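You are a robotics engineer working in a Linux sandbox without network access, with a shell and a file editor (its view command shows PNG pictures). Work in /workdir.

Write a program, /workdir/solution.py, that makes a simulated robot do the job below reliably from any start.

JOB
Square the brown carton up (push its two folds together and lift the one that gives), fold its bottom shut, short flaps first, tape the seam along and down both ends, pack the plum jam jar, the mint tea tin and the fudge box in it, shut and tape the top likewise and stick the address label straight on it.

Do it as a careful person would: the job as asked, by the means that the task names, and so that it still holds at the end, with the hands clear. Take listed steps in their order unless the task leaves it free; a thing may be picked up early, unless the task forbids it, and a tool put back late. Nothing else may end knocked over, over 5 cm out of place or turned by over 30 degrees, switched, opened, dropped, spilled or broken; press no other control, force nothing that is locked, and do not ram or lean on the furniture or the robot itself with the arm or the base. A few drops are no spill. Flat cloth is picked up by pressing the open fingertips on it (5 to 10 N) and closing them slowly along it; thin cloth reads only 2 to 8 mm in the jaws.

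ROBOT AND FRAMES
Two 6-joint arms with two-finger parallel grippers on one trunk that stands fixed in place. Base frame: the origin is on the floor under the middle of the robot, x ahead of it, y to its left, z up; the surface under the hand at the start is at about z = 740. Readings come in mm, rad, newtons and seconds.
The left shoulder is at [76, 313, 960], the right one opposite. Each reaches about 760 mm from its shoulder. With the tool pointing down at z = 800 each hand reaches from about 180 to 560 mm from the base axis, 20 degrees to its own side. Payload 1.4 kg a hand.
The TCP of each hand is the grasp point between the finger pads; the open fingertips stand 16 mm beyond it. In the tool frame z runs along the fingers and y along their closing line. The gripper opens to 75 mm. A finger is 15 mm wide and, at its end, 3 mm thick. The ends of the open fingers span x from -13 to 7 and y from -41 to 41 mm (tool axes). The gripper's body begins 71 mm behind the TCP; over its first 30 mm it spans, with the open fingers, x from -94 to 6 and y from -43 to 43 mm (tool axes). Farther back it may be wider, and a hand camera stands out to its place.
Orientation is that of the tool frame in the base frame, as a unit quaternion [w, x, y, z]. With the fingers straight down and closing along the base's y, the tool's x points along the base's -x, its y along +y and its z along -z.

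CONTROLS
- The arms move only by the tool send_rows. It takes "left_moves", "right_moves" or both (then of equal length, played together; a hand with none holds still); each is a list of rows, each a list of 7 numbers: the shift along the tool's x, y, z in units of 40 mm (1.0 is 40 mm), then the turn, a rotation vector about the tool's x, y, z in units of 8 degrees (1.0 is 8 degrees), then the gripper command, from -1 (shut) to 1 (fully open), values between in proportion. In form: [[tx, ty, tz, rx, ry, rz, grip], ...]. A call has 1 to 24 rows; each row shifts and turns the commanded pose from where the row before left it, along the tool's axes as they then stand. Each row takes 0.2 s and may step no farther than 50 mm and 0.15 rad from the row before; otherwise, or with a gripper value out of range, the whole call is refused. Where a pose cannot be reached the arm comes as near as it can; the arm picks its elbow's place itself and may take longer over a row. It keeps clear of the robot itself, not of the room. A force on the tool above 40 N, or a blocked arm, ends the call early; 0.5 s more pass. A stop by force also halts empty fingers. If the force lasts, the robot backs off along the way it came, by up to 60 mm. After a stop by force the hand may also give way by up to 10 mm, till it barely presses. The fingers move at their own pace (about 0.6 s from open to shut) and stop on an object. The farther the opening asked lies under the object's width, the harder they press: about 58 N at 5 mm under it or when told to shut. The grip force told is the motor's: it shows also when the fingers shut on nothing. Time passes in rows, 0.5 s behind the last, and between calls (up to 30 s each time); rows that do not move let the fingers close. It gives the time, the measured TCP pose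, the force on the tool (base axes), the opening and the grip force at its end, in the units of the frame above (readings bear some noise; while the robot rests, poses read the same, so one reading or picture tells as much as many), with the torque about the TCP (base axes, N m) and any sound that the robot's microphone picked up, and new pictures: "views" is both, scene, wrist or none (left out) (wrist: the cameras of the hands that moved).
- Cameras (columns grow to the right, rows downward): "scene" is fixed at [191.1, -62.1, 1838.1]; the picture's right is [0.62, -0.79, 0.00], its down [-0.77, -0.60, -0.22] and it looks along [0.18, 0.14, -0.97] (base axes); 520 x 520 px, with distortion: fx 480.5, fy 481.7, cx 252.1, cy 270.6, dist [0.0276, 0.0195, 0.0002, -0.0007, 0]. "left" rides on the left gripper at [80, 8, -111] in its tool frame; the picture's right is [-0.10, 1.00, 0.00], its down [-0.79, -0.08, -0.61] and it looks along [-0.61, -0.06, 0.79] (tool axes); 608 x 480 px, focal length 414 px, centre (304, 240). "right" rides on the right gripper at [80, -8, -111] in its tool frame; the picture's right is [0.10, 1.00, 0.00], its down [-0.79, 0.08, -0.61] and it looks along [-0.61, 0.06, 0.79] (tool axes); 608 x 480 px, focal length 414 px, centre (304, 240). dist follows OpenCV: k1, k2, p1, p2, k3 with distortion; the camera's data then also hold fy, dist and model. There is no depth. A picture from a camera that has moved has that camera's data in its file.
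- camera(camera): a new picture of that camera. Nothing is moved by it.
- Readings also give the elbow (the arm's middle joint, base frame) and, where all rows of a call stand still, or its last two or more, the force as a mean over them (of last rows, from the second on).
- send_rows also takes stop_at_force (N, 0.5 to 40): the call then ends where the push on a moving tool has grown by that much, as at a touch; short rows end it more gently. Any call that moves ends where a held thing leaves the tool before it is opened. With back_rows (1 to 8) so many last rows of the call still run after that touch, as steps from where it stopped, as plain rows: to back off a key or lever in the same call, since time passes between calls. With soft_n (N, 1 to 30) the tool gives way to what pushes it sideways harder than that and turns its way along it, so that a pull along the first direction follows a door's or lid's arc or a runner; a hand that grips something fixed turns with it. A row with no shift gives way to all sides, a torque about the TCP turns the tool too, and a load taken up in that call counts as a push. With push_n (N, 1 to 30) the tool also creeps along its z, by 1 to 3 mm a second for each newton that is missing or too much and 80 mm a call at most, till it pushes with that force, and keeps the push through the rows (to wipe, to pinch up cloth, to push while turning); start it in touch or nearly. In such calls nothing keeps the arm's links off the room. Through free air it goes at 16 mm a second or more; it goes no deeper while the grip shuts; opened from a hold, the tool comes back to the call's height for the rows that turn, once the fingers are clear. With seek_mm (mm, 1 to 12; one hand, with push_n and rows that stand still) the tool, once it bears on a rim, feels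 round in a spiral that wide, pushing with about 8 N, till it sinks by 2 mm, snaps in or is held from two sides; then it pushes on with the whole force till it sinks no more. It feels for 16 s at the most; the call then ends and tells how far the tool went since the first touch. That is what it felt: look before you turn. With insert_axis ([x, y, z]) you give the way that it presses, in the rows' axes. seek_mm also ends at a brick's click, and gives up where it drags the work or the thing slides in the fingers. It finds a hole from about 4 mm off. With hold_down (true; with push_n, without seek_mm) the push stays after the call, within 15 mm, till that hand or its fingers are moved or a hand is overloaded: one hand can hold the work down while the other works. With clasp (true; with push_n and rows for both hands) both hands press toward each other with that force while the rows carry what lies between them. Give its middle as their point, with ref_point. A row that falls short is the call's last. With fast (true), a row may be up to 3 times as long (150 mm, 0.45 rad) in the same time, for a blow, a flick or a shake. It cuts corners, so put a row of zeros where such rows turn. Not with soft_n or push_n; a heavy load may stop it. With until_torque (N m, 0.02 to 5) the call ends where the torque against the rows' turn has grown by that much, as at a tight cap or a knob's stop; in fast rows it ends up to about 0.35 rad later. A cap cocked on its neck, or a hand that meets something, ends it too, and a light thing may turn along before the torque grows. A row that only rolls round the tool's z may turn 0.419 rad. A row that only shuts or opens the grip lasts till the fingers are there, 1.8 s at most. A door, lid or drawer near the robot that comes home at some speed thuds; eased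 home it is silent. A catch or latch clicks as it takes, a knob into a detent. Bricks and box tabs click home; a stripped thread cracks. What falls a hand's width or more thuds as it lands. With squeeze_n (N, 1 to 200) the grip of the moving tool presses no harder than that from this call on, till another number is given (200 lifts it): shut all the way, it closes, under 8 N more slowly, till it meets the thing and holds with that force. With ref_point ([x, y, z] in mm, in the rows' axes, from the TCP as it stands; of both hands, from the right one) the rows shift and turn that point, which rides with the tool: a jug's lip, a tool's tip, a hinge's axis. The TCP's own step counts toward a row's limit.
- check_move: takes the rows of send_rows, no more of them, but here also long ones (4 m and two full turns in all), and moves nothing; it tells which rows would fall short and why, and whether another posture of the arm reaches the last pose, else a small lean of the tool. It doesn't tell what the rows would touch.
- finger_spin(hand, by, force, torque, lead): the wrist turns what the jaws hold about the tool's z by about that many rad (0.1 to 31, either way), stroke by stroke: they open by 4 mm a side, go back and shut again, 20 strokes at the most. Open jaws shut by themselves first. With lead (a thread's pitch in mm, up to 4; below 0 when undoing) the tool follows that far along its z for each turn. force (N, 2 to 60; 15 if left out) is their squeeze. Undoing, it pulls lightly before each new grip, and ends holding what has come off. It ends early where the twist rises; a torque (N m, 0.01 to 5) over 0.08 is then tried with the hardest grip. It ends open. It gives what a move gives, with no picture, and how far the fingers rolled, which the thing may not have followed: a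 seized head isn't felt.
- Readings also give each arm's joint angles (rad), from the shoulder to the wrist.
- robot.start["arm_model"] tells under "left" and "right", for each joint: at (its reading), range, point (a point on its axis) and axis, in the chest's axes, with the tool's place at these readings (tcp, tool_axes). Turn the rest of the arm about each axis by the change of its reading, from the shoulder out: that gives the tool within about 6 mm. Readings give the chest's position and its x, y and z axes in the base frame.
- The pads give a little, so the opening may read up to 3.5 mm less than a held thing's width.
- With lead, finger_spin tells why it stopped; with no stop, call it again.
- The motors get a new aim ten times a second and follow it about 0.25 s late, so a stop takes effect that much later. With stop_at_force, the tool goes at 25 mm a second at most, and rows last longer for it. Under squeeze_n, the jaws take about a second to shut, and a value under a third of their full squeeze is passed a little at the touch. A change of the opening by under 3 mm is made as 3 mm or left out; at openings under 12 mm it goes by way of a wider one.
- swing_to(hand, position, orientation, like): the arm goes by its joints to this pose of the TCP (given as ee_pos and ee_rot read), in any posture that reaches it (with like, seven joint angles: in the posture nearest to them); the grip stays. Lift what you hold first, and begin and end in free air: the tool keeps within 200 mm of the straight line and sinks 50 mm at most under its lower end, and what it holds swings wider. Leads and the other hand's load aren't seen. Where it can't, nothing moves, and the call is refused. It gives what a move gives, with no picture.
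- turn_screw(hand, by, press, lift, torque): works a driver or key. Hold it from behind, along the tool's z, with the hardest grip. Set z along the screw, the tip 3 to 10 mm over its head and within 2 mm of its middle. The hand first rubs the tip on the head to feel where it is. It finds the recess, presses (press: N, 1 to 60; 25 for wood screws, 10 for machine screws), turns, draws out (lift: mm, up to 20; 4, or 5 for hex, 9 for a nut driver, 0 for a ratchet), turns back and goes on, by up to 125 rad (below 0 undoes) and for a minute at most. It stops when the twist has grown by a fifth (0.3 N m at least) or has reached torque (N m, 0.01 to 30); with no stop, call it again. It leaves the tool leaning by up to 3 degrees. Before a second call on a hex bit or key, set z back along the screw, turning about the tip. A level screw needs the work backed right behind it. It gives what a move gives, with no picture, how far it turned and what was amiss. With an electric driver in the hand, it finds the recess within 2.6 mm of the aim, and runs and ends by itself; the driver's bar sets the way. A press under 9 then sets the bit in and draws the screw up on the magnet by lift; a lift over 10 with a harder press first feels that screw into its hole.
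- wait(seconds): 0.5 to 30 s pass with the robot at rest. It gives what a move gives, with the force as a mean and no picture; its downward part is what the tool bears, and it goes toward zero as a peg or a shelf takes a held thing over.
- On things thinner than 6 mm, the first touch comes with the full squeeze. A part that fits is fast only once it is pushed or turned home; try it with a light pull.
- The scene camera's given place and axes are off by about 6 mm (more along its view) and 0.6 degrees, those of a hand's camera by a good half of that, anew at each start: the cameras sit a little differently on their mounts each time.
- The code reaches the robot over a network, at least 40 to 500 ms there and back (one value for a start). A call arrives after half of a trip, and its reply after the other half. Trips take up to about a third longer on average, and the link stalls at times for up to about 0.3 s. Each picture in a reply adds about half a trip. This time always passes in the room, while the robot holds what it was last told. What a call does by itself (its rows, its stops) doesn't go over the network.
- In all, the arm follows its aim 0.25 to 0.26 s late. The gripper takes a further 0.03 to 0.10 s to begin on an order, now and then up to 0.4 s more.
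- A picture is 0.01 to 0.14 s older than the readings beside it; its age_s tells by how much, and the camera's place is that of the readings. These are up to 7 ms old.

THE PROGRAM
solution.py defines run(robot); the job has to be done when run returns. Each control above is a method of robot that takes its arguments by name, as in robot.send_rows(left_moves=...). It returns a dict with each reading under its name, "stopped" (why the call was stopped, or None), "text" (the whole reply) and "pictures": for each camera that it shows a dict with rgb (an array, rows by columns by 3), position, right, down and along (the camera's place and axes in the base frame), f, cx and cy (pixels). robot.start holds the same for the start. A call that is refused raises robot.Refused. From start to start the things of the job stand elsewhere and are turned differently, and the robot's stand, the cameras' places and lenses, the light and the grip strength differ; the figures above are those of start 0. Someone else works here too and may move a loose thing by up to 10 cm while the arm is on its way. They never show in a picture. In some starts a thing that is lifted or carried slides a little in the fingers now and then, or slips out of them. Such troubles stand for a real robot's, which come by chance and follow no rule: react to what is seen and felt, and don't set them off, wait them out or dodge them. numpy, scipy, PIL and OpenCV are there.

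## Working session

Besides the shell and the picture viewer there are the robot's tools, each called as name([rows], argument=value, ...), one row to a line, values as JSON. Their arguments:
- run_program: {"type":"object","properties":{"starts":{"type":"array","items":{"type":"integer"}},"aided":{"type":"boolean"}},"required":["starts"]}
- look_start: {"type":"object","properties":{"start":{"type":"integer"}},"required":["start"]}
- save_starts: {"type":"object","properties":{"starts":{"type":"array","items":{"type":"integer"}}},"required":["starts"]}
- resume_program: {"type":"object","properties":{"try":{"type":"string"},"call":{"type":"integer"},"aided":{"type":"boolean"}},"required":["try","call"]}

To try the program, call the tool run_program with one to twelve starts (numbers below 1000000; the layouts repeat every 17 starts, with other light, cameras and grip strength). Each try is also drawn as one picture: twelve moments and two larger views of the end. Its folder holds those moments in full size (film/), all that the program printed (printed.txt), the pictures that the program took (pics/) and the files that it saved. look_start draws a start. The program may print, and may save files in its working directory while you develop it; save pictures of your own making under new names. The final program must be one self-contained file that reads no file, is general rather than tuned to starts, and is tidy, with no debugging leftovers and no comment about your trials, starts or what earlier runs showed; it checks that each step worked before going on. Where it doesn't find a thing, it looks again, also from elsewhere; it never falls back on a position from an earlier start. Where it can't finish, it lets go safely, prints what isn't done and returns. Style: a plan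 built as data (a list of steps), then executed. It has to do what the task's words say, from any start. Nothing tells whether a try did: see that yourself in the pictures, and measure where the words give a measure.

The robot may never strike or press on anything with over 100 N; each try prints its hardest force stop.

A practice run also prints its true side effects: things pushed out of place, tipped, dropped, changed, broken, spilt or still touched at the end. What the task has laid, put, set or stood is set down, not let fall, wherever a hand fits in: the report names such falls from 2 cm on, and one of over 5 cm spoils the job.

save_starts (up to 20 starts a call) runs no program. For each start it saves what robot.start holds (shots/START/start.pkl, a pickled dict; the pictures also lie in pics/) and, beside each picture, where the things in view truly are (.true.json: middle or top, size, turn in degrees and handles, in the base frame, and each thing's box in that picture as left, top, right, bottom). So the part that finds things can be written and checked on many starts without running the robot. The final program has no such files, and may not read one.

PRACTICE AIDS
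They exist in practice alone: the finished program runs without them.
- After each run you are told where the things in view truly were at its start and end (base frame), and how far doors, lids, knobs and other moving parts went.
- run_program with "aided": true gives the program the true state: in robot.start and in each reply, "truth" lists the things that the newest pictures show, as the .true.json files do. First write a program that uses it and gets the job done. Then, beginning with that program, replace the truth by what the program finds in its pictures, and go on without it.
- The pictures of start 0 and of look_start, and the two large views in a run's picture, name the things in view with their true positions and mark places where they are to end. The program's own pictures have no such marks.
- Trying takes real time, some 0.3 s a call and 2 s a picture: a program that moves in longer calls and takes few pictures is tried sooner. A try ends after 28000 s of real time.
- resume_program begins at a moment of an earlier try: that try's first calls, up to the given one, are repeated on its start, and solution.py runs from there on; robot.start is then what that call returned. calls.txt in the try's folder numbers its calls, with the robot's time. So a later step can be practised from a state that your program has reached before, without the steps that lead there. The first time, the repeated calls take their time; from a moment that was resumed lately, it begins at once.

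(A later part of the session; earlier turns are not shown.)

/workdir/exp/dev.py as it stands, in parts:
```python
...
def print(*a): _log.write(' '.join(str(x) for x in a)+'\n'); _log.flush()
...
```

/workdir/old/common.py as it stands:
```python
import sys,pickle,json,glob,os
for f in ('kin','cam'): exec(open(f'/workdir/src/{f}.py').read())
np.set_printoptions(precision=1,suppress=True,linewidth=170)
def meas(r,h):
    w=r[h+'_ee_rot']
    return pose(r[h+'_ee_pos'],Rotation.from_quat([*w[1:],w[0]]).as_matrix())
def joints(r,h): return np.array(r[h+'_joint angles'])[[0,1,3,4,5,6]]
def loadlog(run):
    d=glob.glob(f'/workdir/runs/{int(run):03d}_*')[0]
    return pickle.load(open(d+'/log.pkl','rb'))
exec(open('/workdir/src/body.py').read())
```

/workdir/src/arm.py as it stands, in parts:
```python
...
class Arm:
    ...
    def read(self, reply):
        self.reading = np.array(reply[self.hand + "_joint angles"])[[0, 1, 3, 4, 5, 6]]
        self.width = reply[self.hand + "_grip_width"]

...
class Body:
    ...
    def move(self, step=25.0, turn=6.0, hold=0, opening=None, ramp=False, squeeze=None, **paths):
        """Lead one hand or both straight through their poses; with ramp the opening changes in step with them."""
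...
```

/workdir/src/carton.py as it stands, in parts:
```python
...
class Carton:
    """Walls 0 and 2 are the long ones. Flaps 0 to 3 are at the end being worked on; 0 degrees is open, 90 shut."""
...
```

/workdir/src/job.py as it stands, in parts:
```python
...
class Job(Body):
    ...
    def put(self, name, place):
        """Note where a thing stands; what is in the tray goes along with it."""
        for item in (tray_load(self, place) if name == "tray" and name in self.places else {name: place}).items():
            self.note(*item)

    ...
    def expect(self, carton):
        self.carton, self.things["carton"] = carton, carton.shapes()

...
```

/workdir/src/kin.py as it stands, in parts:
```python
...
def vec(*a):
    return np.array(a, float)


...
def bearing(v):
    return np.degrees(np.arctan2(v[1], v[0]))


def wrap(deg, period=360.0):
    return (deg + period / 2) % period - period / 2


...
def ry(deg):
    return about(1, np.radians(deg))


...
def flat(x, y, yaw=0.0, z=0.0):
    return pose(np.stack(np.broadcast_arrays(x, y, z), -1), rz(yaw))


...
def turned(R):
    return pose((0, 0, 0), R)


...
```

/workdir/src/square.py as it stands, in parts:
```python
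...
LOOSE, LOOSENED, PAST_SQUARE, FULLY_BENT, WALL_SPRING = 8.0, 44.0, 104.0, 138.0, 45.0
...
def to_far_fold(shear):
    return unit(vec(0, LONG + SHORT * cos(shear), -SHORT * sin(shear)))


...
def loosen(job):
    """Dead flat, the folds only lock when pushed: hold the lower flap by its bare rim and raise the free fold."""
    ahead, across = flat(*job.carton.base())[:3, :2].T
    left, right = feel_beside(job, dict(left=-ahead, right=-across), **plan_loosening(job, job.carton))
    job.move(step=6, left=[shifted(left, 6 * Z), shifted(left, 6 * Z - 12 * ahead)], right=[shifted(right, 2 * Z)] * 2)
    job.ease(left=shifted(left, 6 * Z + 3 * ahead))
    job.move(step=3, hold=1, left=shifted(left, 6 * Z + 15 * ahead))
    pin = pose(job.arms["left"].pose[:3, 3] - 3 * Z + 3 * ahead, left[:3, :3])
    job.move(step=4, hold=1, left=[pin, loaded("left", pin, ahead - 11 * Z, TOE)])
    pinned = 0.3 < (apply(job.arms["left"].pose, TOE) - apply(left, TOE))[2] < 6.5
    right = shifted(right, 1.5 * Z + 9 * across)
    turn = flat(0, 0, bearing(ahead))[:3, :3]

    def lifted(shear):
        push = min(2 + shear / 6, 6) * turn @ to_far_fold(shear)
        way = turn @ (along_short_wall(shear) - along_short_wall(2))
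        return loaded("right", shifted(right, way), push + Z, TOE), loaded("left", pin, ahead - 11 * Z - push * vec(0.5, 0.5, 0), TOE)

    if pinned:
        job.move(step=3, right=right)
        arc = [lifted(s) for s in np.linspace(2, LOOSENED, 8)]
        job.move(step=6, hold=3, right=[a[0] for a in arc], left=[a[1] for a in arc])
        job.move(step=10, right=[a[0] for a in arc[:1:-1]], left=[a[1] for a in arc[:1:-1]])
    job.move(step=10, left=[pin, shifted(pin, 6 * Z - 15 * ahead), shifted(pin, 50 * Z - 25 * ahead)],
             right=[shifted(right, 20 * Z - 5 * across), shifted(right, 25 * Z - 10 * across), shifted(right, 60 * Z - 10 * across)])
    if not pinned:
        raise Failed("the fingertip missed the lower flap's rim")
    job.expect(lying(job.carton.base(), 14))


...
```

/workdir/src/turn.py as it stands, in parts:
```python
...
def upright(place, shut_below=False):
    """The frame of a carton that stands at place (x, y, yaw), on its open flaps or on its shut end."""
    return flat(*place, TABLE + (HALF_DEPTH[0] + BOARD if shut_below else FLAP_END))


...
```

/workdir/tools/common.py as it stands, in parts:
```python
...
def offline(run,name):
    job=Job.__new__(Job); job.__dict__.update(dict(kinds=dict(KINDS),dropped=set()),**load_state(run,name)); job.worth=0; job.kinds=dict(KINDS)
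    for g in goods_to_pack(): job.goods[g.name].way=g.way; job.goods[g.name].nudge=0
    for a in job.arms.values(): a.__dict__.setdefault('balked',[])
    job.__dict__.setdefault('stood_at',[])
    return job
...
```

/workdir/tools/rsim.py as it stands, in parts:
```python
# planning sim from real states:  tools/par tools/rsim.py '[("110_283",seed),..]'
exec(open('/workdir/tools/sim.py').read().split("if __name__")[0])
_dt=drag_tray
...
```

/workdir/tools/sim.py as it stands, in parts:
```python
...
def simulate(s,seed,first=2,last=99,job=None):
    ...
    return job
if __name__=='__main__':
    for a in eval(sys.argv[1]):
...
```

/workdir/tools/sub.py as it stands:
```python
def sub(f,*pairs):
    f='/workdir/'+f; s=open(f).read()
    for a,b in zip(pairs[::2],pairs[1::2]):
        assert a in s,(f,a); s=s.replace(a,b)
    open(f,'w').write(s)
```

```bash
cd /workdir && cat src/arm.py
```

```text
# ---------------------------------------------------------------- moving the arms

FRICTION_LAG = np.radians([0.25, 0.55, 0.54, 0.45, 0.42, 0.32])
ROWS_PER_CALL = 24
CAMERA_PLACE = vec(80, 0, -111)
SIGHT_ANGLE = 21.0
PARKED = vec(-0.52, -0.6, 2.0, 1.15, 0.87, -1.5)


class Arm:
    """One arm. Its aim and pose are true ones; its command is in terms of the motors' readings."""

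    def __init__(self, hand, reply):
        self.hand = hand
        self.offset = np.zeros(6)
        self.mount = np.eye(4)
        self.trim = np.zeros(6)
        self.opening, self.balked = OPEN, []
        self.unload()
        self.read(reply)
        self.halt()

    def unload(self):
        self.holds, self.load, self.weight = None, NOTHING, (0.0, np.zeros(3))

    def read(self, reply):
        self.reading = np.array(reply[self.hand + "_joint angles"])[[0, 1, 3, 4, 5, 6]]
        self.width = reply[self.hand + "_grip_width"]

    def halt(self):
        """After a stop the command is about where the arm stands."""
        self.command, self.aim, self.unsure = fk(self.hand, self.reading), self.pose, True
        self.heading = np.zeros(6)

    def recalibrate(self, offset, mount, shift):
        aim, command = ik(self.hand, self.aim) - self.offset, ik(self.hand, self.command)
        self.offset, self.mount, BASE_SHIFT[self.hand] = offset, mount, shift
        self.aim, self.command = fk(self.hand, aim + offset), fk(self.hand, command)

    @property
    def q(self):
        return self.reading + self.offset

    @property
    def pose(self):
        return fk(self.hand, self.q)

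    @property
    def tip(self):
        return apply(self.pose, TIP)

    def balls(self):
        return body(self.hand, self.q, self.width, self.load)

    def effort(self, point=TIP):
        """The force that the arm exerts at a point of the tool, from how far it trails its aim."""
        arms = np.array([torques(self.hand, self.q, f, apply(self.pose, point)) for f in np.eye(3)]).T
        weight = 1 / (STIFFNESS * FRICTION_LAG)
        lag = ik(self.hand, self.aim) - self.q
        return np.linalg.lstsq(arms * weight[:, None], lag * STIFFNESS * weight, rcond=None)[0]

    def weigh(self):
        weight, middle = self.weight
        self.weight = weight + np.clip(self.effort(middle)[2], -weight / 2, weight / 2), middle

    def learn(self, share):
        """In free air, take a share of what the joints fall short into the coming commands."""
        short = ik(self.hand, self.aim) - self.q
        if np.abs(short).max() < 0.06:
            self.trim = np.clip(self.trim + share * short, -0.06, 0.06)

    def rows(self, aims, openings):
        """The rows that lead through the aims, leaning against the joints' friction."""
        rows, self.trail = [], []
        for T, self.opening in zip(aims, openings):
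            q = ik(self.hand, T)
            self.heading = np.clip(self.heading + (q - ik(self.hand, self.aim)) / 0.0015, -1, 1)
            sag = torques(self.hand, q, self.weight[0] * Z, apply(T, self.weight[1])) / STIFFNESS
            order = q - self.offset + self.heading * FRICTION_LAG + self.trim + sag
            command = fk(self.hand, np.clip(order, LOW + 0.01, HIGH - 0.01))
            command = blend(self.command, command, 1 / max(*(gap(self.command, command) / vec(49, 8.5)), 1))
            D = inv(self.command) @ command
            rows.append([*(D[:3, 3] / 40).tolist(), *(rotvec(D[:3, :3]) / 8).tolist(), 2 * self.opening / OPEN - 1])
            self.command, self.aim = command, T
            self.trail.append((command, T))
        return rows

    def fall_short(self, row):
        """A row that is out of reach is the last one played."""
        (self.command, self.aim), self.unsure = self.trail[row - 1], True
        self.balked.append(self.q)

    def shyness(self, q):
        """The added margin round postures where the robot would not go on, for fear of meeting itself."""
        return sum(8.0 * (np.abs(q - balked).max(-1) < 0.35) for balked in self.balked)


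class Body:
    """Both arms, the cameras, and what is known to stand in the way."""

    def __init__(self, robot):
        self.robot = robot
        self.arms = {h: Arm(h, robot.start) for h in HANDS}
        self.things = {"table": [TABLETOP]}
        self.rng = np.random.default_rng(0)
        self.worth, self.moves, self.sounds = 0.0, 0, []
        self.tints, self.scene_error = {}, np.eye(4)

    def call(self, name, **args):
        reply = getattr(self.robot, name)(**args)
        self.moves += name != "camera"
        self.sounds += re.findall(r"\w+", reply.get("heard") or "")
        if "left_joint angles" in reply:
            for arm in self.arms.values():
                arm.read(reply)
        return reply

    def shapes(self, but=()):
        return TRUNK + [s for name, parts in self.things.items() if name not in but for s in parts]

    def move(self, step=25.0, turn=6.0, hold=0, opening=None, ramp=False, squeeze=None, **paths):
        """Lead one hand or both straight through their poses; with ramp the opening changes in step with them."""
        paths = {h: np.reshape(p, (-1, 4, 4)) for h, p in paths.items()}
        aims = {h: [self.arms[h].aim] for h in paths}
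        for k in range(len(next(iter(paths.values())))):
            n = int(max(np.max(gap(aims[h][-1], paths[h][k]) / vec(step, turn)) for h in paths) - 1e-3) + 1
            for h in paths:
                aims[h] += [blend(aims[h][-1], paths[h][k], i / n) for i in range(1, n + 1)]
        openings = {}
        for h in paths:
            shares = np.minimum(np.arange(1, len(aims[h]) + hold) / (len(aims[h]) - 1 if ramp else 1), 1)
            openings[h] = self.arms[h].opening + shares * (0 if opening is None else opening - self.arms[h].opening)
            aims[h] = aims[h][1:] + aims[h][-1:] * hold
            if margin(ik(h, np.array(aims[h]))).min() < -0.1:
                raise Failed(f"the {h} arm cannot reach")
        extra = {"squeeze_n": squeeze} if squeeze else {}
        done = 0
        while done < len(aims[h]):
            rows = {h + "_moves": self.arms[h].rows(aims[h][done:done + ROWS_PER_CALL], openings[h][done:].tolist()) for h in paths}
            reply, played = self.call("send_rows", **rows, **extra), ROWS_PER_CALL
            short = re.search(r"out of reach.*row (\d+)", reply["text"])
            if short and not reply["stopped"]:
                for h in paths:
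                    self.arms[h].fall_short(int(short[1]))
                if any(np.max(gap(self.arms[h].aim, aims[h][-1])) > 1 for h in paths):
                    raise Astray("the arm fell short of its way")
            if reply["stopped"]:
                for h in paths:
                    self.arms[h].halt()
                slipped = re.search(r"row (\d+).*left the tool", reply["stopped"])
                if not slipped:
                    raise Failed(reply["stopped"])
                for arm in (self.arms[h] for h in paths if self.arms[h].holds):
                    what = arm.holds
                    self.lose(arm)
                    raise Failed(f"the {what} slipped out of the fingers")
                played = int(slipped[1])
            done += played

    def grasp(self, hand, narrowest, widest, what, away, squeeze=200):
        """Shut the hand on a thing of a known width; having missed it, open and go away."""
        arm, opening = self.arms[hand], self.arms[hand].opening
        if not (can(self.grip, hand, 0, squeeze) and narrowest < arm.width < widest):
            self.release(hand, opening, away)
            raise Failed(f"the fingers missed the {what}")
        arm.holds = what
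        self.things.pop(what, None)

    def holder(self, what):
        return next((hand for hand in HANDS if self.arms[hand].holds == what), None)

    def grip(self, hand, opening, squeeze=200):
        arm, before = self.arms[hand], np.inf
        self.move(opening=opening, squeeze=squeeze, hold=1, **{hand: arm.aim})
        while squeeze < 200 and arm.width < before - 1:
            before = arm.width
            self.call("wait", seconds=0.5)
        return arm.width

    def release(self, hand, opening, *away):
        """Open the hand and withdraw it. Opening under load shifts the command, so it is set anew afterwards."""
        arm = self.arms[hand]
        arm.unload()
        self.move(hold=1, **{hand: arm.aim})
        self.grip(hand, opening)
        self.move(step=20, **{hand: away})
        self.swing(hand, ik(hand, arm.aim))

    def ease(self, **goals):
        """In free air, go in stages, each of which makes up for what the one before fell short."""
        starts = {h: self.arms[h].aim for h in goals}
        for share in (0.45, 0.75, 1):
            self.move(step=10, hold=1, **{h: blend(starts[h], T, share) for h, T in goals.items()})
            for h in goals:
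                self.arms[h].learn(0.7)

    def swing(self, hand, q):
        """Go by the joints, which also makes the command exactly known."""
        arm = self.arms[hand]
        order = np.clip(q - arm.offset, LOW + 0.05, HIGH - 0.05)
        T = fk(hand, order)
        self.call("swing_to", hand=hand, position=(T[:3, 3] - BASE_SHIFT[hand]).tolist(),
                  like=np.insert(order, 2, 0).tolist(),
                  orientation=np.roll(Rotation.from_matrix(T[:3, :3]).as_quat(), 1).tolist())
        arm.command, arm.aim, arm.unsure = T, fk(hand, order + arm.offset), False

    def room(self, hand, q, opening, but=(), touching=(), holding=(), load=None, other=None, near=(), avoid=()):
        """The clearance of postures from the things, the other arm and the shapes to avoid.

        The fingers may be holding some things, and their tips touching some things and the shapes in near.
        """
        balls = body(hand, q, opening, self.arms[hand].load if load is None else load)
        shapes = [*self.shapes((*but, *touching, *holding)), *avoid]
        arms = [] if "arm" in but else [Balls(bulky(self.arms[OTHER[hand]].balls() if other is None else other))]
        lean = balls[..., N_TIP:, :].copy()
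        lean[..., :N_FINGER - N_TIP, 3] -= 9
        return np.min([clearance(balls, shapes), self.own_room(hand, q, opening),
                       clearance(bulky(balls), arms, 80) - self.arms[hand].shyness(q),
                       clearance(lean, [*near, *(s for n in touching for s in self.things[n])]),
                       clearance(balls[..., N_FINGER:, :], [s for n in holding for s in self.things[n]])], 0)

    def own_room(self, hand, q, opening):
        """The robot keeps off its chest by its own readings, and with a margin."""
        arm = self.arms[hand]
        return clearance(body(hand, q - arm.offset, opening) - np.r_[BASE_SHIFT[hand], 0], [CHEST], 90) - 10 - arm.shyness(q)

    def travel(self, hand, T, opening=None, but=()):
        """Go to a pose by a free way, and by another from wherever the arm has strayed to."""
        for _ in range(2):
            with contextlib.suppress(Astray):
                return self.follow(hand, T, opening, but)
        return self.follow(hand, T, opening, but)

    def follow(self, hand, T, opening, but):
        """Go slowly where the way is narrow; the fingers move once they are clear."""
        def room(q):
            return np.min([self.room(hand, q, w, but) for w in {arm.width, arm.width if opening is None else opening}], 0)

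        arm = self.arms[hand]
        path = find_path(ik(hand, arm.aim), ik(hand, T), lambda q: room(q) - 18, self.rng)
        q = np.vstack([between(a, b, 0.015)[1:] for a, b in zip(path, path[1:])])
        poses, rooms, kept = fk(hand, q), room(q), [0]
        for k in range(1, len(q) - 1):
            if np.max(gap(poses[kept[-1]], poses[k + 1]) / vec(6, 1)) > np.clip(rooms[k] / 5, 2.5, 6.5):
                kept.append(k)
        cramped = 0 if opening in (None, arm.opening) else np.argmax(rooms[kept] > 15)
        if cramped:
            self.move(step=42, turn=7, **{hand: poses[kept[1:cramped + 1]]})
        self.move(step=42, turn=7, hold=1, opening=opening, **{hand: [*poses[kept[cramped + 1:]], T]})
        if np.abs(arm.q - ik(hand, T)).max() > 0.15:
            arm.halt()
            raise Astray("the arm has strayed from its way")
        if not arm.unsure:
            arm.learn(0.6)
        elif self.room(hand, arm.q, arm.width) > 15:
            self.swing(hand, ik(hand, T))

    def look(self, camera):
        """A picture of a hand's camera or of the scene's, placed where the camera truly is."""
        view = View(self.call("camera", camera=camera)["pictures"][camera])
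        view.tint = self.tints.get(camera)
        if camera in HANDS:
            arm = self.arms[camera]
            view.hand, view.reading = camera, arm.reading
            view.held = inv(shifted(fk(camera, arm.reading), -BASE_SHIFT[camera])) @ view.T
            view.T = arm.pose @ view.held @ arm.mount
            view.mask_jaws(arm.width)
        else:
            view.T = self.scene_error @ view.T
        view.mask_box(CHEST)
        for hand in set(HANDS) - {camera}:
            view.mask_balls(body(hand, self.arms[hand].q, self.arms[hand].width))
        return view

    def choose(self, hand, paths, opening, cost=0.0, want=15.0, also=(), avoid=(), others=(), push=None, **how):
        """Of the paths (options by poses) the one that the arm does with most to spare, and its worth.

        The worth is 0 less the cost where there is plenty of reach and room, and under -5 where either is lacking.
        For each pose, also may list shapes that only the fingertips are to touch, avoid those that nothing is to,
        and others where the other arm is then.
        The aims that make the hand push with a force have to keep off the robot itself, too.
        """
        q = ik(hand, paths)
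        reach = margin(q - self.arms[hand].offset).min(-1)
        hope = np.minimum(reach, 0.3) / 0.3 - 1 - cost - 10 * (reach < 0.09)
        order, best = np.argsort(-hope), (None, -5.01)
        for part in np.array_split(order, len(order) // 250 + 1):
            worth = hope[part]
            for k in np.argsort(np.arange(q.shape[1])[::-1] % 3, kind="stable"):
                part, worth = part[worth > best[1]], worth[worth > best[1]]
                if len(part):
                    then = {name: values[k] for name, values in dict(near=also, avoid=avoid, other=others).items() if values}
                    room = self.room(hand, q[part, k], opening, **how, **then)
                    worth = np.minimum(worth, hope[part] + 2 * np.minimum(room, want) / want - 2 - 5 * (room < 0))
            if len(part) and push is not None:
                aims = ik(hand, loaded(hand, paths[part], push))
                worth -= 6 * ((self.own_room(hand, aims, opening) < 0) | (margin(aims) < 0)).any(1)
            if len(part):
                best = max(best, (part[worth.argmax()], worth.max()), key=lambda option: option[1])
        return best

    def best(self, hand, paths, *args, **how):
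        k, worth = self.choose(hand, paths, *args, **how) if len(paths) else (None, -9)
        if worth < -5:
            raise Cramped(f"no room or reach for the {hand} hand")
        self.worth += worth
        return paths[k]

    def best_of(self, plan, options, enough=None):
        """Of the plans that can be made for the options (or of the first so many), the one with most to spare."""
        before, rated = self.worth, []
        for option in options:
            self.worth = before
            with contextlib.suppress(Failed):
                made = plan(*option)
                rated.append((self.worth, made))
            if len(rated) == enough:
                break
        if not rated:
            raise Cramped("no room or reach for the hands")
        self.worth, made = max(rated, key=lambda option: option[0])
        return made

    def best_place(self, places, plan, enough=12):
        return self.best_of(lambda *place: (plan(vec(*place)), vec(*place)), places, enough)[1]

    def feel_down(self, **poses):
        """Set the fingertips down from above their poses; gives the poses at the height where they landed."""
        self.ease(**{h: shifted(T, 8 * Z) for h, T in poses.items()})
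        self.move(step=4, hold=1, **{h: [T, loaded(h, shifted(T, -2 * Z), -2.5 * Z, TOE)] for h, T in poses.items()})
        return {h: shifted(T, Z * (apply(self.arms[h].pose, TOE) - apply(T, TOE))) for h, T in poses.items()}

    def look_at(self, hand, target, distance, yaw=None, dip=55.0, roll=0.0, but=()):
        """A picture of the target from about that far, looking along yaw and down by dip."""
        opening = self.arms[hand].opening if self.arms[hand].holds else OPEN
        if yaw is None:
            yaw = bearing(target - arm_base(hand))
        far, turn, tilt, twist = grid((0.85, 1, 1.2), range(-60, 61, 15), range(-24, 25, 12), range(-60, 61, 30))
        R = down(yaw + turn, 90 - dip - tilt, roll + twist) @ ry(SIGHT_ANGLE)
        sight = down(yaw + turn, 90 - dip - tilt)[:, :, 2]
        eye = target - sight * (distance * far)[:, None]
        poses = pose(eye - R @ CAMERA_PLACE, R)
        line = np.linspace(eye, target, 8, axis=1)[:, :-1]
        hidden = clearance(np.insert(line, 3, 50, -1), [Balls(self.arms[OTHER[hand]].balls())]) < 0
        cost = np.abs(turn) / 90 + np.abs(tilt) / 50 + np.abs(twist) / 100 + 2 * np.abs(far - 1) + 2 * hidden
        T, = self.best(hand, poses[:, None], opening, cost, want=35, but=but)
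        self.travel(hand, T, opening, but)
        return self.look(hand)

    def park(self, hand):
        """Take a hand out of the way, to where its camera still sees the work."""
        if np.abs(self.arms[hand].q - PARKED).max() > 0.06 or self.arms[hand].opening:
            self.travel(hand, fk(hand, PARKED), 0)

    def reach(self, poses, opening):
        """Bring both hands to their poses, first the one whose way is free."""
        openings = opening if isinstance(opening, dict) else dict.fromkeys(poses, opening)
        try:
            for hand, T in poses.items():
                self.travel(hand, T, openings[hand])
        except Blocked:
            self.park(list(poses)[-1])
            for hand, T in poses.items():
                self.travel(hand, T, openings[hand])

    def need_room(self, boxes, spare, weight=1.0):
        points = np.vstack([apply(b.T, LATTICE * b.half) for b in boxes])
        room = clearance(np.c_[points, np.zeros(len(points))], self.shapes(("table", "carton")))
        if room < spare:
            raise Cramped("no room for the carton")
        self.worth += weight * (min(room, 40) / 40 - 1)

    def on_table(self, points):
        """How far inside the table's edge the points lie."""
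        return np.array([cv2.pointPolygonTest(self.table, (p[0], p[1]), True) for p in points])

    def need_table(self, *points):
        if self.on_table(points).min() < 12:
            raise Cramped("too near the table's edge")
```

```bash
cd /workdir && cat > /tmp/rep.py <<'E'
exec(open('/workdir/tools/sim.py').read().split("if __name__")[0])
_sc=shift_carton
def shift_carton(job,places): _sc(job,places); c=job.carton; job.notes.append(f'{job.n}:carton {np.r_[c.T[:2,3],wrap(bearing(c.T[:,0]),180)].round()}')
for a,seed in eval(sys.argv[1]):
    if a==402:
        job=offline('112_402','18'); job.put('tray',vec(640,-297,-38.6)); c=job.carton
        job.expect(Carton(upright((474.5,-97.5,-33),True),c.shear,c.flaps)); print(c.T.round(1)[:3],c.flaps)
        simulate(11,seed,first=18,job=job)
    else:
        job=offline('112_400','17'); c=job.carton; print(c.T.round(1)[:3])
        job.expect(Carton(flat(393,38,-1,c.T[2,3])@turned(ry(90)),c.shear,c.flaps))
        simulate(9,seed,first=16,last=23,job=job)
E
time tools/par /tmp/rep.py '[(402,0),(400,0),(402,1),(400,1)]'
```

```text
[[  0.8   0.5   0.  468.3]
 [ -0.5   0.8   0.  -99.3]
 [ -0.   -0.    1.  794. ]] [ 3.   0.3 -4.   1.1 90.  90.  90.  90. ]
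L11/0 ok 29s 19:!plan_taking>plan_setting_ready no room or reach for the hands; 19:carton [458 -100 -39]; 32:carton [317 -117 -68]
[[  0.8   0.5   0.  468.3]
 [ -0.5   0.8   0.  -99.3]
 [ -0.   -0.    1.  794. ]] [ 3.   0.3 -4.   1.1 90.  90.  90.  90. ]
L11/1 ok 34s 19:!plan_taking>plan_setting_ready no room or reach for the hands; 19:carton [458 -100 -33]; 32:carton [307 -142 -3]
[[  0.   -0.    1.  481.9]
 [ -0.    1.    0.   42.4]
 [ -1.    0.    0.  853.6]]
L9/0 ok 25s 
[[  0.   -0.    1.  481.9]
 [ -0.    1.    0.   42.4]
 [ -1.    0.    0.  853.6]]
L9/1 ok 32s 
real	1m3.829s
user	1m55.985s
sys	0m4.317s
```

```bash
cd /workdir && cat src/pack.py | head -190
```

```text
# ---------------------------------------------------------------- packing

FUDGE, JAR, TIN = "fudge box", "plum jam jar", "mint tea tin"
FLOOR = TABLE + 8
# Ways down into the carton: the height over the floor, how far ahead of the spot, and how far tipped back.
# The hand barely fits, and its camera has to pass the near flap's edge with room to spare.
LENGTHWISE_IN = np.array([(205, 36, 13), (125, 38, 13), (69, 42, 21), (39, 42, 26), (21, 22, 11), (0, 0, 0)])
INTO_CORNER = np.array([(205, -12, 0), (150, -12, 0), (100, -8, 0), (55, 0, 0), (25, 0, 0), (0, 0, 0)])


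class Goods:
    """A thing to pack; its frame is in the middle of its foot. Its spot leaves the near flap room to swing in."""

    def __init__(self, name, size, squeeze, weight, spot, way, grips):
        self.name, self.size, self.squeeze, self.weight = name, vec(*size), squeeze, weight
        self.spot, self.way, self.round = vec(*spot), way, size[0] == size[1]
        self.grasps = [pose((along, 0, size[2] - depth), down(0, lean)) @ pose(-TOE) for lean, along, depth in grips]
        self.opening, self.taken_at, self.grasp, self.packed, self.nudge = size[1] + 19, None, None, False, 0.0

    def in_place(self, carton):
        return carton.T @ pose((*self.spot, FLOOR - carton.T[2, 3]))

    def shape(self, T):
        return (Cylinder if self.round else Box)(T @ pose(self.size[2] / 2 * Z), self.size)

    def balls(self):
        x, y, height = self.size / 2 - 8
        rim = circle(y, 0, 8) if self.round else grid(np.linspace(-x, x, 4), (-y, y), (0,)).T
        return np.c_[np.vstack([rim, rim + (2 * height + 8) * Z]), np.full(2 * len(rim), 8)]


def goods_to_pack():
    slanting = [(lean, 0, 24) for lean in range(45, 61, 5)]
    return [Goods(FUDGE, (100, 45, 40), 22, 1.6, (0, 0), LENGTHWISE_IN, ((15, 20, 28), (20, 28, 28), (24, 34, 28))),
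            Goods(JAR, (54, 54, 68), 35, 2.4, (81, 44), INTO_CORNER, slanting),
            Goods(TIN, (51, 51, 70), 22, 1.2, (82, -40), INTO_CORNER, slanting)]


def picking(grasps):
    """Hand poses before a grasp, at it and with the thing lifted."""
    return np.stack([shifted(grasps @ pose(-25 * Z), 35 * Z), grasps, shifted(grasps, 40 * Z)], -3)


def plan_pick(job, hand, goods, F, grasp):
    heading, = grid(range(0, 360, 10) if goods.round else (0, 180))
    paths = picking(F @ turned(rz(heading)) @ grasp)
    return job.best(hand, paths, goods.opening, want=20, but=("arm", goods.name), touching=("table", "tray"))


def plan_put_in(job, hand, goods, carton, grasp):
    """The hand's way down into the carton, leaning away from the wall that the spot is next to."""
    heights, ahead, tipped = goods.way.T
    aside = np.sign(goods.spot[1])
    yaw, tilt, shift, pitch = grid(range(0, 17, 4), range(4, 15, 2), (0,), (-5, 0, 5)) if aside else grid((0,), (0,), range(-4, 7, 2), range(-6, 7, 3))
    spots = np.c_[goods.spot[0] + ahead, goods.spot[1] * np.interp(heights, (55, 150), (1, 0.85)), heights + FLOOR - carton.T[2, 3]]
    spots = spots + np.c_[shift, 0 * shift, np.hypot(goods.size[0] * sin(pitch), goods.size[1] * sin(tilt)) / 2][:, None]
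    paths = carton.T @ pose(spots, (rz(aside * yaw) @ rx(aside * tilt) @ ry(pitch))[:, None] @ ry(-tipped)) @ grasp
    inside = [Box(b.T, 2 * b.half - (0, 4, 0)) for b in carton.shapes()] + [g.shape(g.in_place(carton)) for g in job.goods.values() if g.packed]
    return job.best(hand, paths, goods.size[1] + 7, tilt / 20 + yaw / 80 + abs(shift) / 20 + abs(pitch) / 12, want=9,
                    but=("arm", "carton", goods.name), avoid=[inside] * len(heights), load=NOTHING)


def plan_packing(job, goods, F):
    """A hand and a grasp with which the goods can be picked up from F and go into the carton."""
    def plan(hand, grasp):
        plan_pick(job, hand, goods, F, grasp)
        plan_put_in(job, hand, goods, job.carton, grasp)
        return hand, grasp

    return job.best_of(plan, itertools.product(HANDS, goods.grasps))


def plan_moving(job, hand, goods, F, goal):
    """The way to move the goods over the table with whatever grasp the hand can make; they roll into line as it shuts."""
    if clearance(placed(goal, goods.balls()), job.shapes(("table", goods.name))) < 12:
        raise Cramped(f"no room for the {goods.name}")
    job.need_table(*apply(goal, rectangle(*goods.size[:2])))
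    headings = range(0, 360, 30 if goods.round else 180)
    lean, heading, flip, roll, twist, along = grid(range(-50, 61, 10), headings, headings,
                                                   *[(0,)] * 3 if goods.round else (range(-12, 13, 6), (-14, 0, 14), range(-24, 25, 12)))
    at = turned(rz(heading)) @ pose(np.outer(along, X) + (goods.size[2] - 22) * Z)
    hold = turned(down(0, lean)) @ pose(-TOE)
    paths = np.hstack([picking(F @ at @ turned(rz(twist) @ rx(roll)) @ hold), picking(goal @ turned(rz(flip)) @ at @ hold)[:, ::-1]])
    return job.best(hand, paths, goods.opening, abs(lean) / 100 + abs(roll) / 16 + abs(twist) / 28 + abs(along) / 60, want=20,
                    but=("arm", goods.name), touching=("table", "tray"))


def pick_up(job, hand, goods, plan):
    arm = job.arms[hand]
    job.park(OTHER[hand])
    path = approach(job, hand, goods.name, goods.opening, plan)
    job.ease(**{hand: path[1]})
    job.grasp(hand, goods.size[1] - 10, goods.size[1] + 9, goods.name, path[0], goods.squeeze)
    F = job.frame(goods.name)
    heading = bearing(inv(F) @ path[1, :, 1]) - 90
    F = F @ turned(rz(heading if goods.round else 180 * round(heading / 180)))
    goods.taken_at, goods.grasp = F, inv(F) @ path[1]
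    arm.load, arm.weight = placed(inv(goods.grasp), goods.balls()), (goods.weight, apply(inv(goods.grasp), goods.size[2] / 2 * Z))
    job.move(step=12, hold=1, **{hand: path[2]})
    return path


def plan_setting_ready(job, goods):
    """A hand, and a place on the table to which it can move the goods and from which they can be packed."""
    def plan(hand, place):
        plan_moving(job, hand, goods, job.frame(goods.name), flat(*place, TABLE))
        plan_packing(job, goods, flat(*place, TABLE))
        return hand, place

    options = []
    for hand in HANDS:
        spots = grid(range(300, 561, 25), -SIDE[hand] * np.arange(100, 451, 25), (0,) if goods.round else range(-60, 61, 20)).T
        frames = flat(*spots.T, TABLE)
        free = clearance(placed(frames, goods.balls()), job.shapes(("table", goods.name)), 100.0)
        ease = np.minimum(margin(ik(hand, frames @ goods.grasps[0])), 0.4) + free / 150
        best = [k for k in np.argsort(-ease) if job.on_table(spots[[k]]) > 65][:60]
        if any(can(plan_moving, job, hand, goods, job.frame(goods.name), F) for F in frames[best[::12]]):
            options += [(hand, spot) for spot in spots[best]]
    return job.best_of(plan, options, 4)


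def set_down(job, hand, goods, path, place):
    job.travel(hand, path[0])
    job.ease(**{hand: shifted(path[1], 8 * Z)})
    job.move(step=6, hold=1, **{hand: shifted(path[1], -3 * Z)})
    job.put(goods.name, place)
    job.release(hand, goods.opening, path[2])


def set_back(job, hand, goods):
    set_down(job, hand, goods, picking(goods.taken_at @ goods.grasp)[::-1], job.places[goods.name])


def set_ready(job, goods):
    """Set the goods down where they can be taken as the carton needs it."""
    hand, place = plan_setting_ready(job, goods)
    path = pick_up(job, hand, goods, lambda: plan_moving(job, hand, goods, job.frame(goods.name), flat(*place, TABLE)))
    job.kinds[goods.name] = KINDS[goods.name]
    set_down(job, hand, goods, path[3:], place)


def put_in(job, hand, goods):
    arm = job.arms[hand]
    job.travel(hand, plan_put_in(job, hand, goods, job.carton, goods.grasp)[0])
    see_goods_in_hand(job, hand, goods)
    path = plan_put_in(job, hand, goods, job.carton, goods.grasp)
    job.ease(**{hand: path[1]})
    home = shifted(path[-1], 0.22 * (path[-1] - path[-2])[:3, 3])
    for k, (T, slack) in enumerate(zip([*path[2:-1], home], (10, 10, 10, 20))):
        job.move(step=8, hold=1, **{hand: shifted(T, goods.nudge * job.carton.T[:3, :2] @ np.sign(goods.spot))})
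        if arm.pose[2, 3] - T[2, 3] > slack:
            job.move(step=12, **{hand: path[k + 1::-1]})
            goods.nudge = (goods.nudge + 4) % 12  # the next try hugs the corner more, or less again
            raise Failed(f"the {goods.name} met something on its way into the carton")
    goods.packed = True
    job.release(hand, goods.size[1] + 7, *path[-2::-1])


def plan_taking(job, goods):
    """The goods go in at once or by way of the table, if need be after the other goods have been set aside."""
    with job.imagining():
        if not can(plan_packing, job, goods, job.frame(goods.name)):
            job.things = {name: shapes for name, shapes in job.things.items() if name not in job.goods}
            plan_setting_ready(job, goods)


def take_goods(job, goods):
    find(job, goods.name)
    if not can(plan_packing, job, goods, job.frame(goods.name)):
        plan_taking(job, goods)
        for other in job.goods.values():
            if other is not goods and not other.packed and not can(plan_setting_ready, job, goods):
                set_ready(job, other)
        set_ready(job, goods)
        find(job, goods.name)
    hand, grasp = plan_packing(job, goods, job.frame(goods.name))
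    pick_up(job, hand, goods, lambda: plan_pick(job, hand, goods, job.frame(goods.name), grasp))


def pack(job, name):
    goods, hand = job.goods[name], job.holder(name)
    if hand and not can(plan_put_in, job, hand, goods, job.carton, goods.grasp):
        set_back(job, hand, goods)
    if not job.holder(name):
        take_goods(job, goods)
    put_in(job, job.holder(name), goods)
```

```bash
cd /workdir && cp -r src old/src_2330 && python3 - <<'E'
exec(open('tools/sub.py').read().split("if __name__")[0])
sub('src/square.py','''    def lifted(shear):
        push = min(2 + shear / 6, 6) * turn @ to_far_fold(shear)
''','''    def lifted(shear, share):
        push = share * min(2 + shear / 6, 6) * turn @ to_far_fold(shear)
''','''        arc = [lifted(s) for s in np.linspace(2, LOOSENED, 8)]
        job.move(step=6, hold=3, right=[a[0] for a in arc], left=[a[1] for a in arc])
        job.move(step=10, right=[a[0] for a in arc[:1:-1]], left=[a[1] for a in arc[:1:-1]])
''','''        shears = np.linspace(2, LOOSENED, 8)
        up, down_again = [lifted(s, 1) for s in shears], [lifted(s, 0.3) for s in shears[:1:-1]]
        job.move(step=6, hold=3, right=[a[0] for a in up], left=[a[1] for a in up])
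        job.move(step=10, right=[a[0] for a in down_again], left=[a[1] for a in down_again])
''')
E
cat exp/all.py; grep -n "^RESUME\|^LAST" exp/dev.py; tools/b exp/all.py; cat tools/t
```

```text
7:RESUME=None
#!/bin/bash
# troubles of a run, short
cd /workdir; for d in runs/$(printf %03d $1)_*${2:-}; do echo "## ${d#*start} (L$((${d#*start}%17))) $(tail -1 $d/out.txt | cut -c1-70)"; awk '/^-- /{s=$2} /trouble|Error|STOP|NOTE|does not show/{l=$0; sub(/trouble as I [^:]*:/,"",l); sub(/stopped in row/,"",l); l=substr(l,1,95); if(l!=p && l!~/held thing left/ || s>17 && s!=22 && l!=p) print s":"l; p=l}' $d/out.txt | tr -s ' '; done
```

run_program(starts=[412,413,414,415,416,417,418,419,420,421,422,423], aided=true)

```text
start 412: the program ran to its end; ended at 1898 s after 772 calls; force stops 0; side effects: none; picture: runs/120_start412/film.png
truly, at the start (base frame, mm): brown carton middle [400.0, 92.0, 742.0], turned -92.0 degrees; plum jam jar middle [444.0, 467.0, 778.0], turned -49.0 degrees; brown carton inside top [356.0, 94.0, 818.0], turned -92.0 degrees; mint tea tin middle [513.0, 389.0, 779.0], turned -49.0 degrees; fudge box middle [416.0, 370.0, 764.0], turned -47.0 degrees; address label middle [465.0, -257.0, 815.0], turned -78.0 degrees; brown carton back bottom flap middle [306.0, -54.0, 751.0], turned to 0.0 degrees (shut 90.0, open 0.0); brown carton back wall middle [395.0, -58.0, 751.0], turned to 178.0 degrees (shut 90.0, open 0.0); brown carton front bottom flap middle [311.0, 95.0, 742.0], turned to 0.0 degrees (shut 90.0, open 0.0); brown carton left bottom flap middle [317.0, 130.0, 748.0], turned to 0.0 degrees (shut 90.0, open 0.0); brown carton left wall middle [402.0, 127.0, 748.0], turned to 2.0 degrees (shut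 90.0, open 0.0); brown carton back top flap middle [483.0, -61.0, 751.0], turned to 0.0 degrees (shut 90.0, open 0.0); brown carton front top flap middle [489.0, 89.0, 742.0], turned to 0.0 degrees (shut 90.0, open 0.0); brown carton left top flap middle [486.0, 124.0, 748.0], turned to 0.0 degrees (shut 90.0, open 0.0); label feeder middle [490.0, -251.0, 777.0], turned -78.0 degrees; gift tray middle [450.0, 400.0, 746.0], turned -49.0 degrees
truly, at the end (base frame, mm): brown carton middle [485.0, 148.0, 792.0], turned -17.0 degrees; address label middle [454.0, 47.0, 845.0], turned -107.0 degrees; brown carton left top flap middle [392.0, 96.0, 839.0], turned to 90.0 degrees (shut 90.0, open 0.0); brown carton back top flap middle [451.0, 37.0, 843.0], turned to 90.2 degrees (shut 90.0, open 0.0); brown carton left wall middle [355.0, 107.0, 792.0], turned to 90.0 degrees (shut 90.0, open 0.0); brown carton front top flap middle [473.0, 111.0, 843.0], turned to 90.3 degrees (shut 90.0, open 0.0); brown carton back wall middle [440.0, 1.0, 792.0], turned to 90.0 degrees (shut 90.0, open 0.0); brown carton right top flap middle [533.0, 53.0, 839.0], turned to 89.9 degrees (shut 90.0, open 0.0); brown carton left bottom flap middle [392.0, 96.0, 745.0], turned to 89.7 degrees (shut 90.0, open 0.0); label feeder middle [490.0, -251.0, 777.0], turned -78.0 degrees; brown carton right wall middle [569.0, 42.0, 792.0], turned to 90.0 degrees (shut 90.0, open 0.0); gift tray middle [450.0, 400.0, 746.0], turned -49.0 degrees; blue tape gun middle [354.0, -459.0, 769.0], turned -3.0 degrees; carton leaflet middle [754.0, 19.0, 873.0], turned -73.0 degrees
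truly, parts that move: brown carton back bottom flap turns from 90 (shut) to 0 (open) degrees: 0 at the start, -17.9 to 90.3 on the way, 90 at the end; brown carton back wall turns from 90 (shut) to 0 (open) degrees: 178 at the start, 45 to 178 on the way, 90 at the end; brown carton front bottom flap turns from 90 (shut) to 0 (open) degrees: 0 at the start, -0.2 to 90.3 on the way, 90 at the end; brown carton left bottom flap turns from 90 (shut) to 0 (open) degrees: 0 at the start, -0.7 to 103.3 on the way, 89.7 at the end; brown carton left wall turns from 90 (shut) to 0 (open) degrees: 2 at the start, 2 to 135 on the way, 90 at the end; brown carton back top flap turns from 90 (shut) to 0 (open) degrees: 0 at the start, -9.8 to 90.3 on the way, 90.2 at the end; brown carton front top flap turns from 90 (shut) to 0 (open) degrees: 0 at the start, -0.5 to 90.3 on the way, 90.3 at the end; brown carton left top flap turns from 90 (shut) to 0 (open) degrees: 0 at the start, -0.4 to 160.1 on the way, 90 at the end

start 413: the program ran to its end; ended at 2053 s after 913 calls; force stops 0; side effects: none; picture: runs/120_start413/film.png
truly, at the start (base frame, mm): brown carton middle [455.0, 100.0, 742.0], turned -90.0 degrees; plum jam jar middle [629.0, 470.0, 778.0], turned -42.0 degrees; brown carton inside top [410.0, 100.0, 818.0], turned -90.0 degrees; mint tea tin middle [707.0, 399.0, 779.0], turned -42.0 degrees; fudge box middle [613.0, 370.0, 764.0], turned -40.0 degrees; address label middle [524.0, -255.0, 815.0], turned -90.0 degrees; brown carton back bottom flap middle [366.0, -50.0, 751.0], turned to 0.0 degrees (shut 90.0, open 0.0); brown carton front bottom flap middle [366.0, 100.0, 742.0], turned to 0.0 degrees (shut 90.0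, open 0.0); brown carton back wall middle [455.0, -50.0, 751.0], turned to 178.0 degrees (shut 90.0, open 0.0); brown carton left bottom flap middle [370.0, 135.0, 748.0], turned to 0.0 degrees (shut 90.0, open 0.0); brown carton left wall middle [455.0, 135.0, 748.0], turned to 2.0 degrees (shut 90.0, open 0.0); brown carton back top flap middle [544.0, -50.0, 751.0], turned to 0.0 degrees (shut 90.0, open 0.0); brown carton front top flap middle [544.0, 100.0, 742.0], turned to 0.0 degrees (shut 90.0, open 0.0); brown carton left top flap middle [540.0, 135.0, 748.0], turned to 0.0 degrees (shut 90.0, open 0.0); label feeder middle [550.0, -255.0, 777.0], turned -90.0 degrees
truly, at the end (base frame, mm): brown carton middle [378.0, 145.0, 792.0], turned -25.0 degrees; address label middle [524.0, -255.0, 815.0], turned -90.0 degrees; brown carton left top flap middle [279.0, 107.0, 839.0], turned to 89.7 degrees (shut 90.0, open 0.0); brown carton front top flap middle [362.0, 110.0, 843.0], turned to 89.9 degrees (shut 90.0, open 0.0); brown carton left wall middle [244.0, 123.0, 792.0], turned to 89.7 degrees (shut 90.0, open 0.0); brown carton back top flap middle [329.0, 40.0, 843.0], turned to 89.9 degrees (shut 90.0, open 0.0); blue tape gun middle [491.0, -407.0, 769.0], turned 0.0 degrees; brown carton right top flap middle [412.0, 43.0, 839.0], turned to 89.7 degrees (shut 90.0, open 0.0); label feeder middle [550.0, -255.0, 777.0], turned -90.0 degrees
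truly, parts that move: brown carton back bottom flap turns from 90 (shut) to 0 (open) degrees: 0 at the start, -10 to 90.3 on the way, 90 at the end; brown carton front bottom flap turns from 90 (shut) to 0 (open) degrees: 0 at the start, 0 to 90.3 on the way, 90 at the end; brown carton back wall turns from 90 (shut) to 0 (open) degrees: 178 at the start, 45 to 178 on the way, 90.3 at the end; brown carton left bottom flap turns from 90 (shut) to 0 (open) degrees: 0 at the start, 0 to 104.9 on the way, 89.7 at the end; brown carton left wall turns from 90 (shut) to 0 (open) degrees: 2 at the start, 2 to 135 on the way, 89.7 at the end; brown carton back top flap turns from 90 (shut) to 0 (open) degrees: 0 at the start, -10 to 90.3 on the way, 89.9 at the end; brown carton front top flap turns from 90 (shut) to 0 (open) degrees: 0 at the start, -1.2 to 90.3 on the way, 89.9 at the end; brown carton left top flap turns from 90 (shut) to 0 (open) degrees: 0 at the start, 0 to 160.2 on the way, 89.7 at the end

start 414: the program ran to its end; ended at 1568 s after 744 calls; force stops 0; side effects: none; picture: runs/120_start414/film.png
truly, at the start (base frame, mm): brown carton middle [437.0, 173.0, 742.0], turned -96.0 degrees; plum jam jar middle [514.0, 402.0, 778.0], turned 101.0 degrees; brown carton inside top [393.0, 178.0, 818.0], turned -96.0 degrees; mint tea tin middle [494.0, 505.0, 779.0], turned 101.0 degrees; fudge box middle [587.0, 472.0, 764.0], turned 103.0 degrees; address label middle [535.0, -198.0, 815.0], turned -97.0 degrees; brown carton back bottom flap middle [332.0, 34.0, 751.0], turned to 0.0 degrees (shut 90.0, open 0.0); brown carton left bottom flap middle [357.0, 217.0, 748.0], turned to 0.0 degrees (shut 90.0, open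 0.0); brown carton back wall middle [421.0, 24.0, 751.0], turned to 178.0 degrees (shut 90.0, open 0.0); brown carton front bottom flap middle [349.0, 183.0, 742.0], turned to 0.0 degrees (shut 90.0, open 0.0); brown carton left wall middle [441.0, 208.0, 748.0], turned to 2.0 degrees (shut 90.0, open 0.0); brown carton back top flap middle [509.0, 14.0, 751.0], turned to 0.0 degrees (shut 90.0, open 0.0); brown carton front top flap middle [526.0, 163.0, 742.0], turned to 0.0 degrees (shut 90.0, open 0.0); brown carton left top flap middle [525.0, 199.0, 748.0], turned to 0.0 degrees (shut 90.0, open 0.0); gift tray middle [543.0, 463.0, 746.0], turned 101.0 degrees; label feeder middle [561.0, -201.0, 777.0], turned -97.0 degrees
truly, at the end (base frame, mm): brown carton middle [482.0, 130.0, 792.0], turned -19.0 degrees; address label middle [451.0, 27.0, 845.0], turned -109.0 degrees; brown carton left top flap middle [388.0, 81.0, 839.0], turned to 90.0 degrees (shut 90.0, open 0.0); brown carton back top flap middle [446.0, 20.0, 843.0], turned to 90.3 degrees (shut 90.0, open 0.0); brown carton front top flap middle [469.0, 94.0, 843.0], turned to 90.3 degrees (shut 90.0, open 0.0); brown carton left wall middle [352.0, 93.0, 792.0], turned to 89.2 degrees (shut 90.0, open 0.0); brown carton back wall middle [433.0, -16.0, 792.0], turned to 90.8 degrees (shut 90.0, open 0.0); brown carton right top flap middle [527.0, 32.0, 839.0], turned to 89.9 degrees (shut 90.0, open 0.0); brown carton right wall middle [563.0, 20.0, 792.0], turned to 89.2 degrees (shut 90.0, open 0.0); label feeder middle [561.0, -201.0, 777.0], turned -97.0 degrees; blue tape gun middle [449.0, -377.0, 769.0], turned -11.0 degrees; gift tray middle [543.0, 464.0, 746.0], turned 101.0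 degrees
truly, parts that move: brown carton back bottom flap turns from 90 (shut) to 0 (open) degrees: 0 at the start, -10.5 to 90.3 on the way, 90 at the end; brown carton left bottom flap turns from 90 (shut) to 0 (open) degrees: 0 at the start, 0 to 105.1 on the way, 89.7 at the end; brown carton back wall turns from 90 (shut) to 0 (open) degrees: 178 at the start, 45 to 178 on the way, 90.8 at the end; brown carton front bottom flap turns from 90 (shut) to 0 (open) degrees: 0 at the start, 0 to 90.3 on the way, 90 at the end; brown carton left wall turns from 90 (shut) to 0 (open) degrees: 2 at the start, 2 to 135 on the way, 89.2 at the end; brown carton back top flap turns from 90 (shut) to 0 (open) degrees: 0 at the start, -3.1 to 90.3 on the way, 90.3 at the end; brown carton front top flap turns from 90 (shut) to 0 (open) degrees: 0 at the start, -0.1 to 90.3 on the way, 90.3 at the end; brown carton left top flap turns from 90 (shut) to 0 (open) degrees: 0 at the start, 0 to 160.7 on the way, 90 at the end

start 415: the program ran to its end; ended at 1850 s after 771 calls; force stops 0; side effects: none; picture: runs/120_start415/film.png
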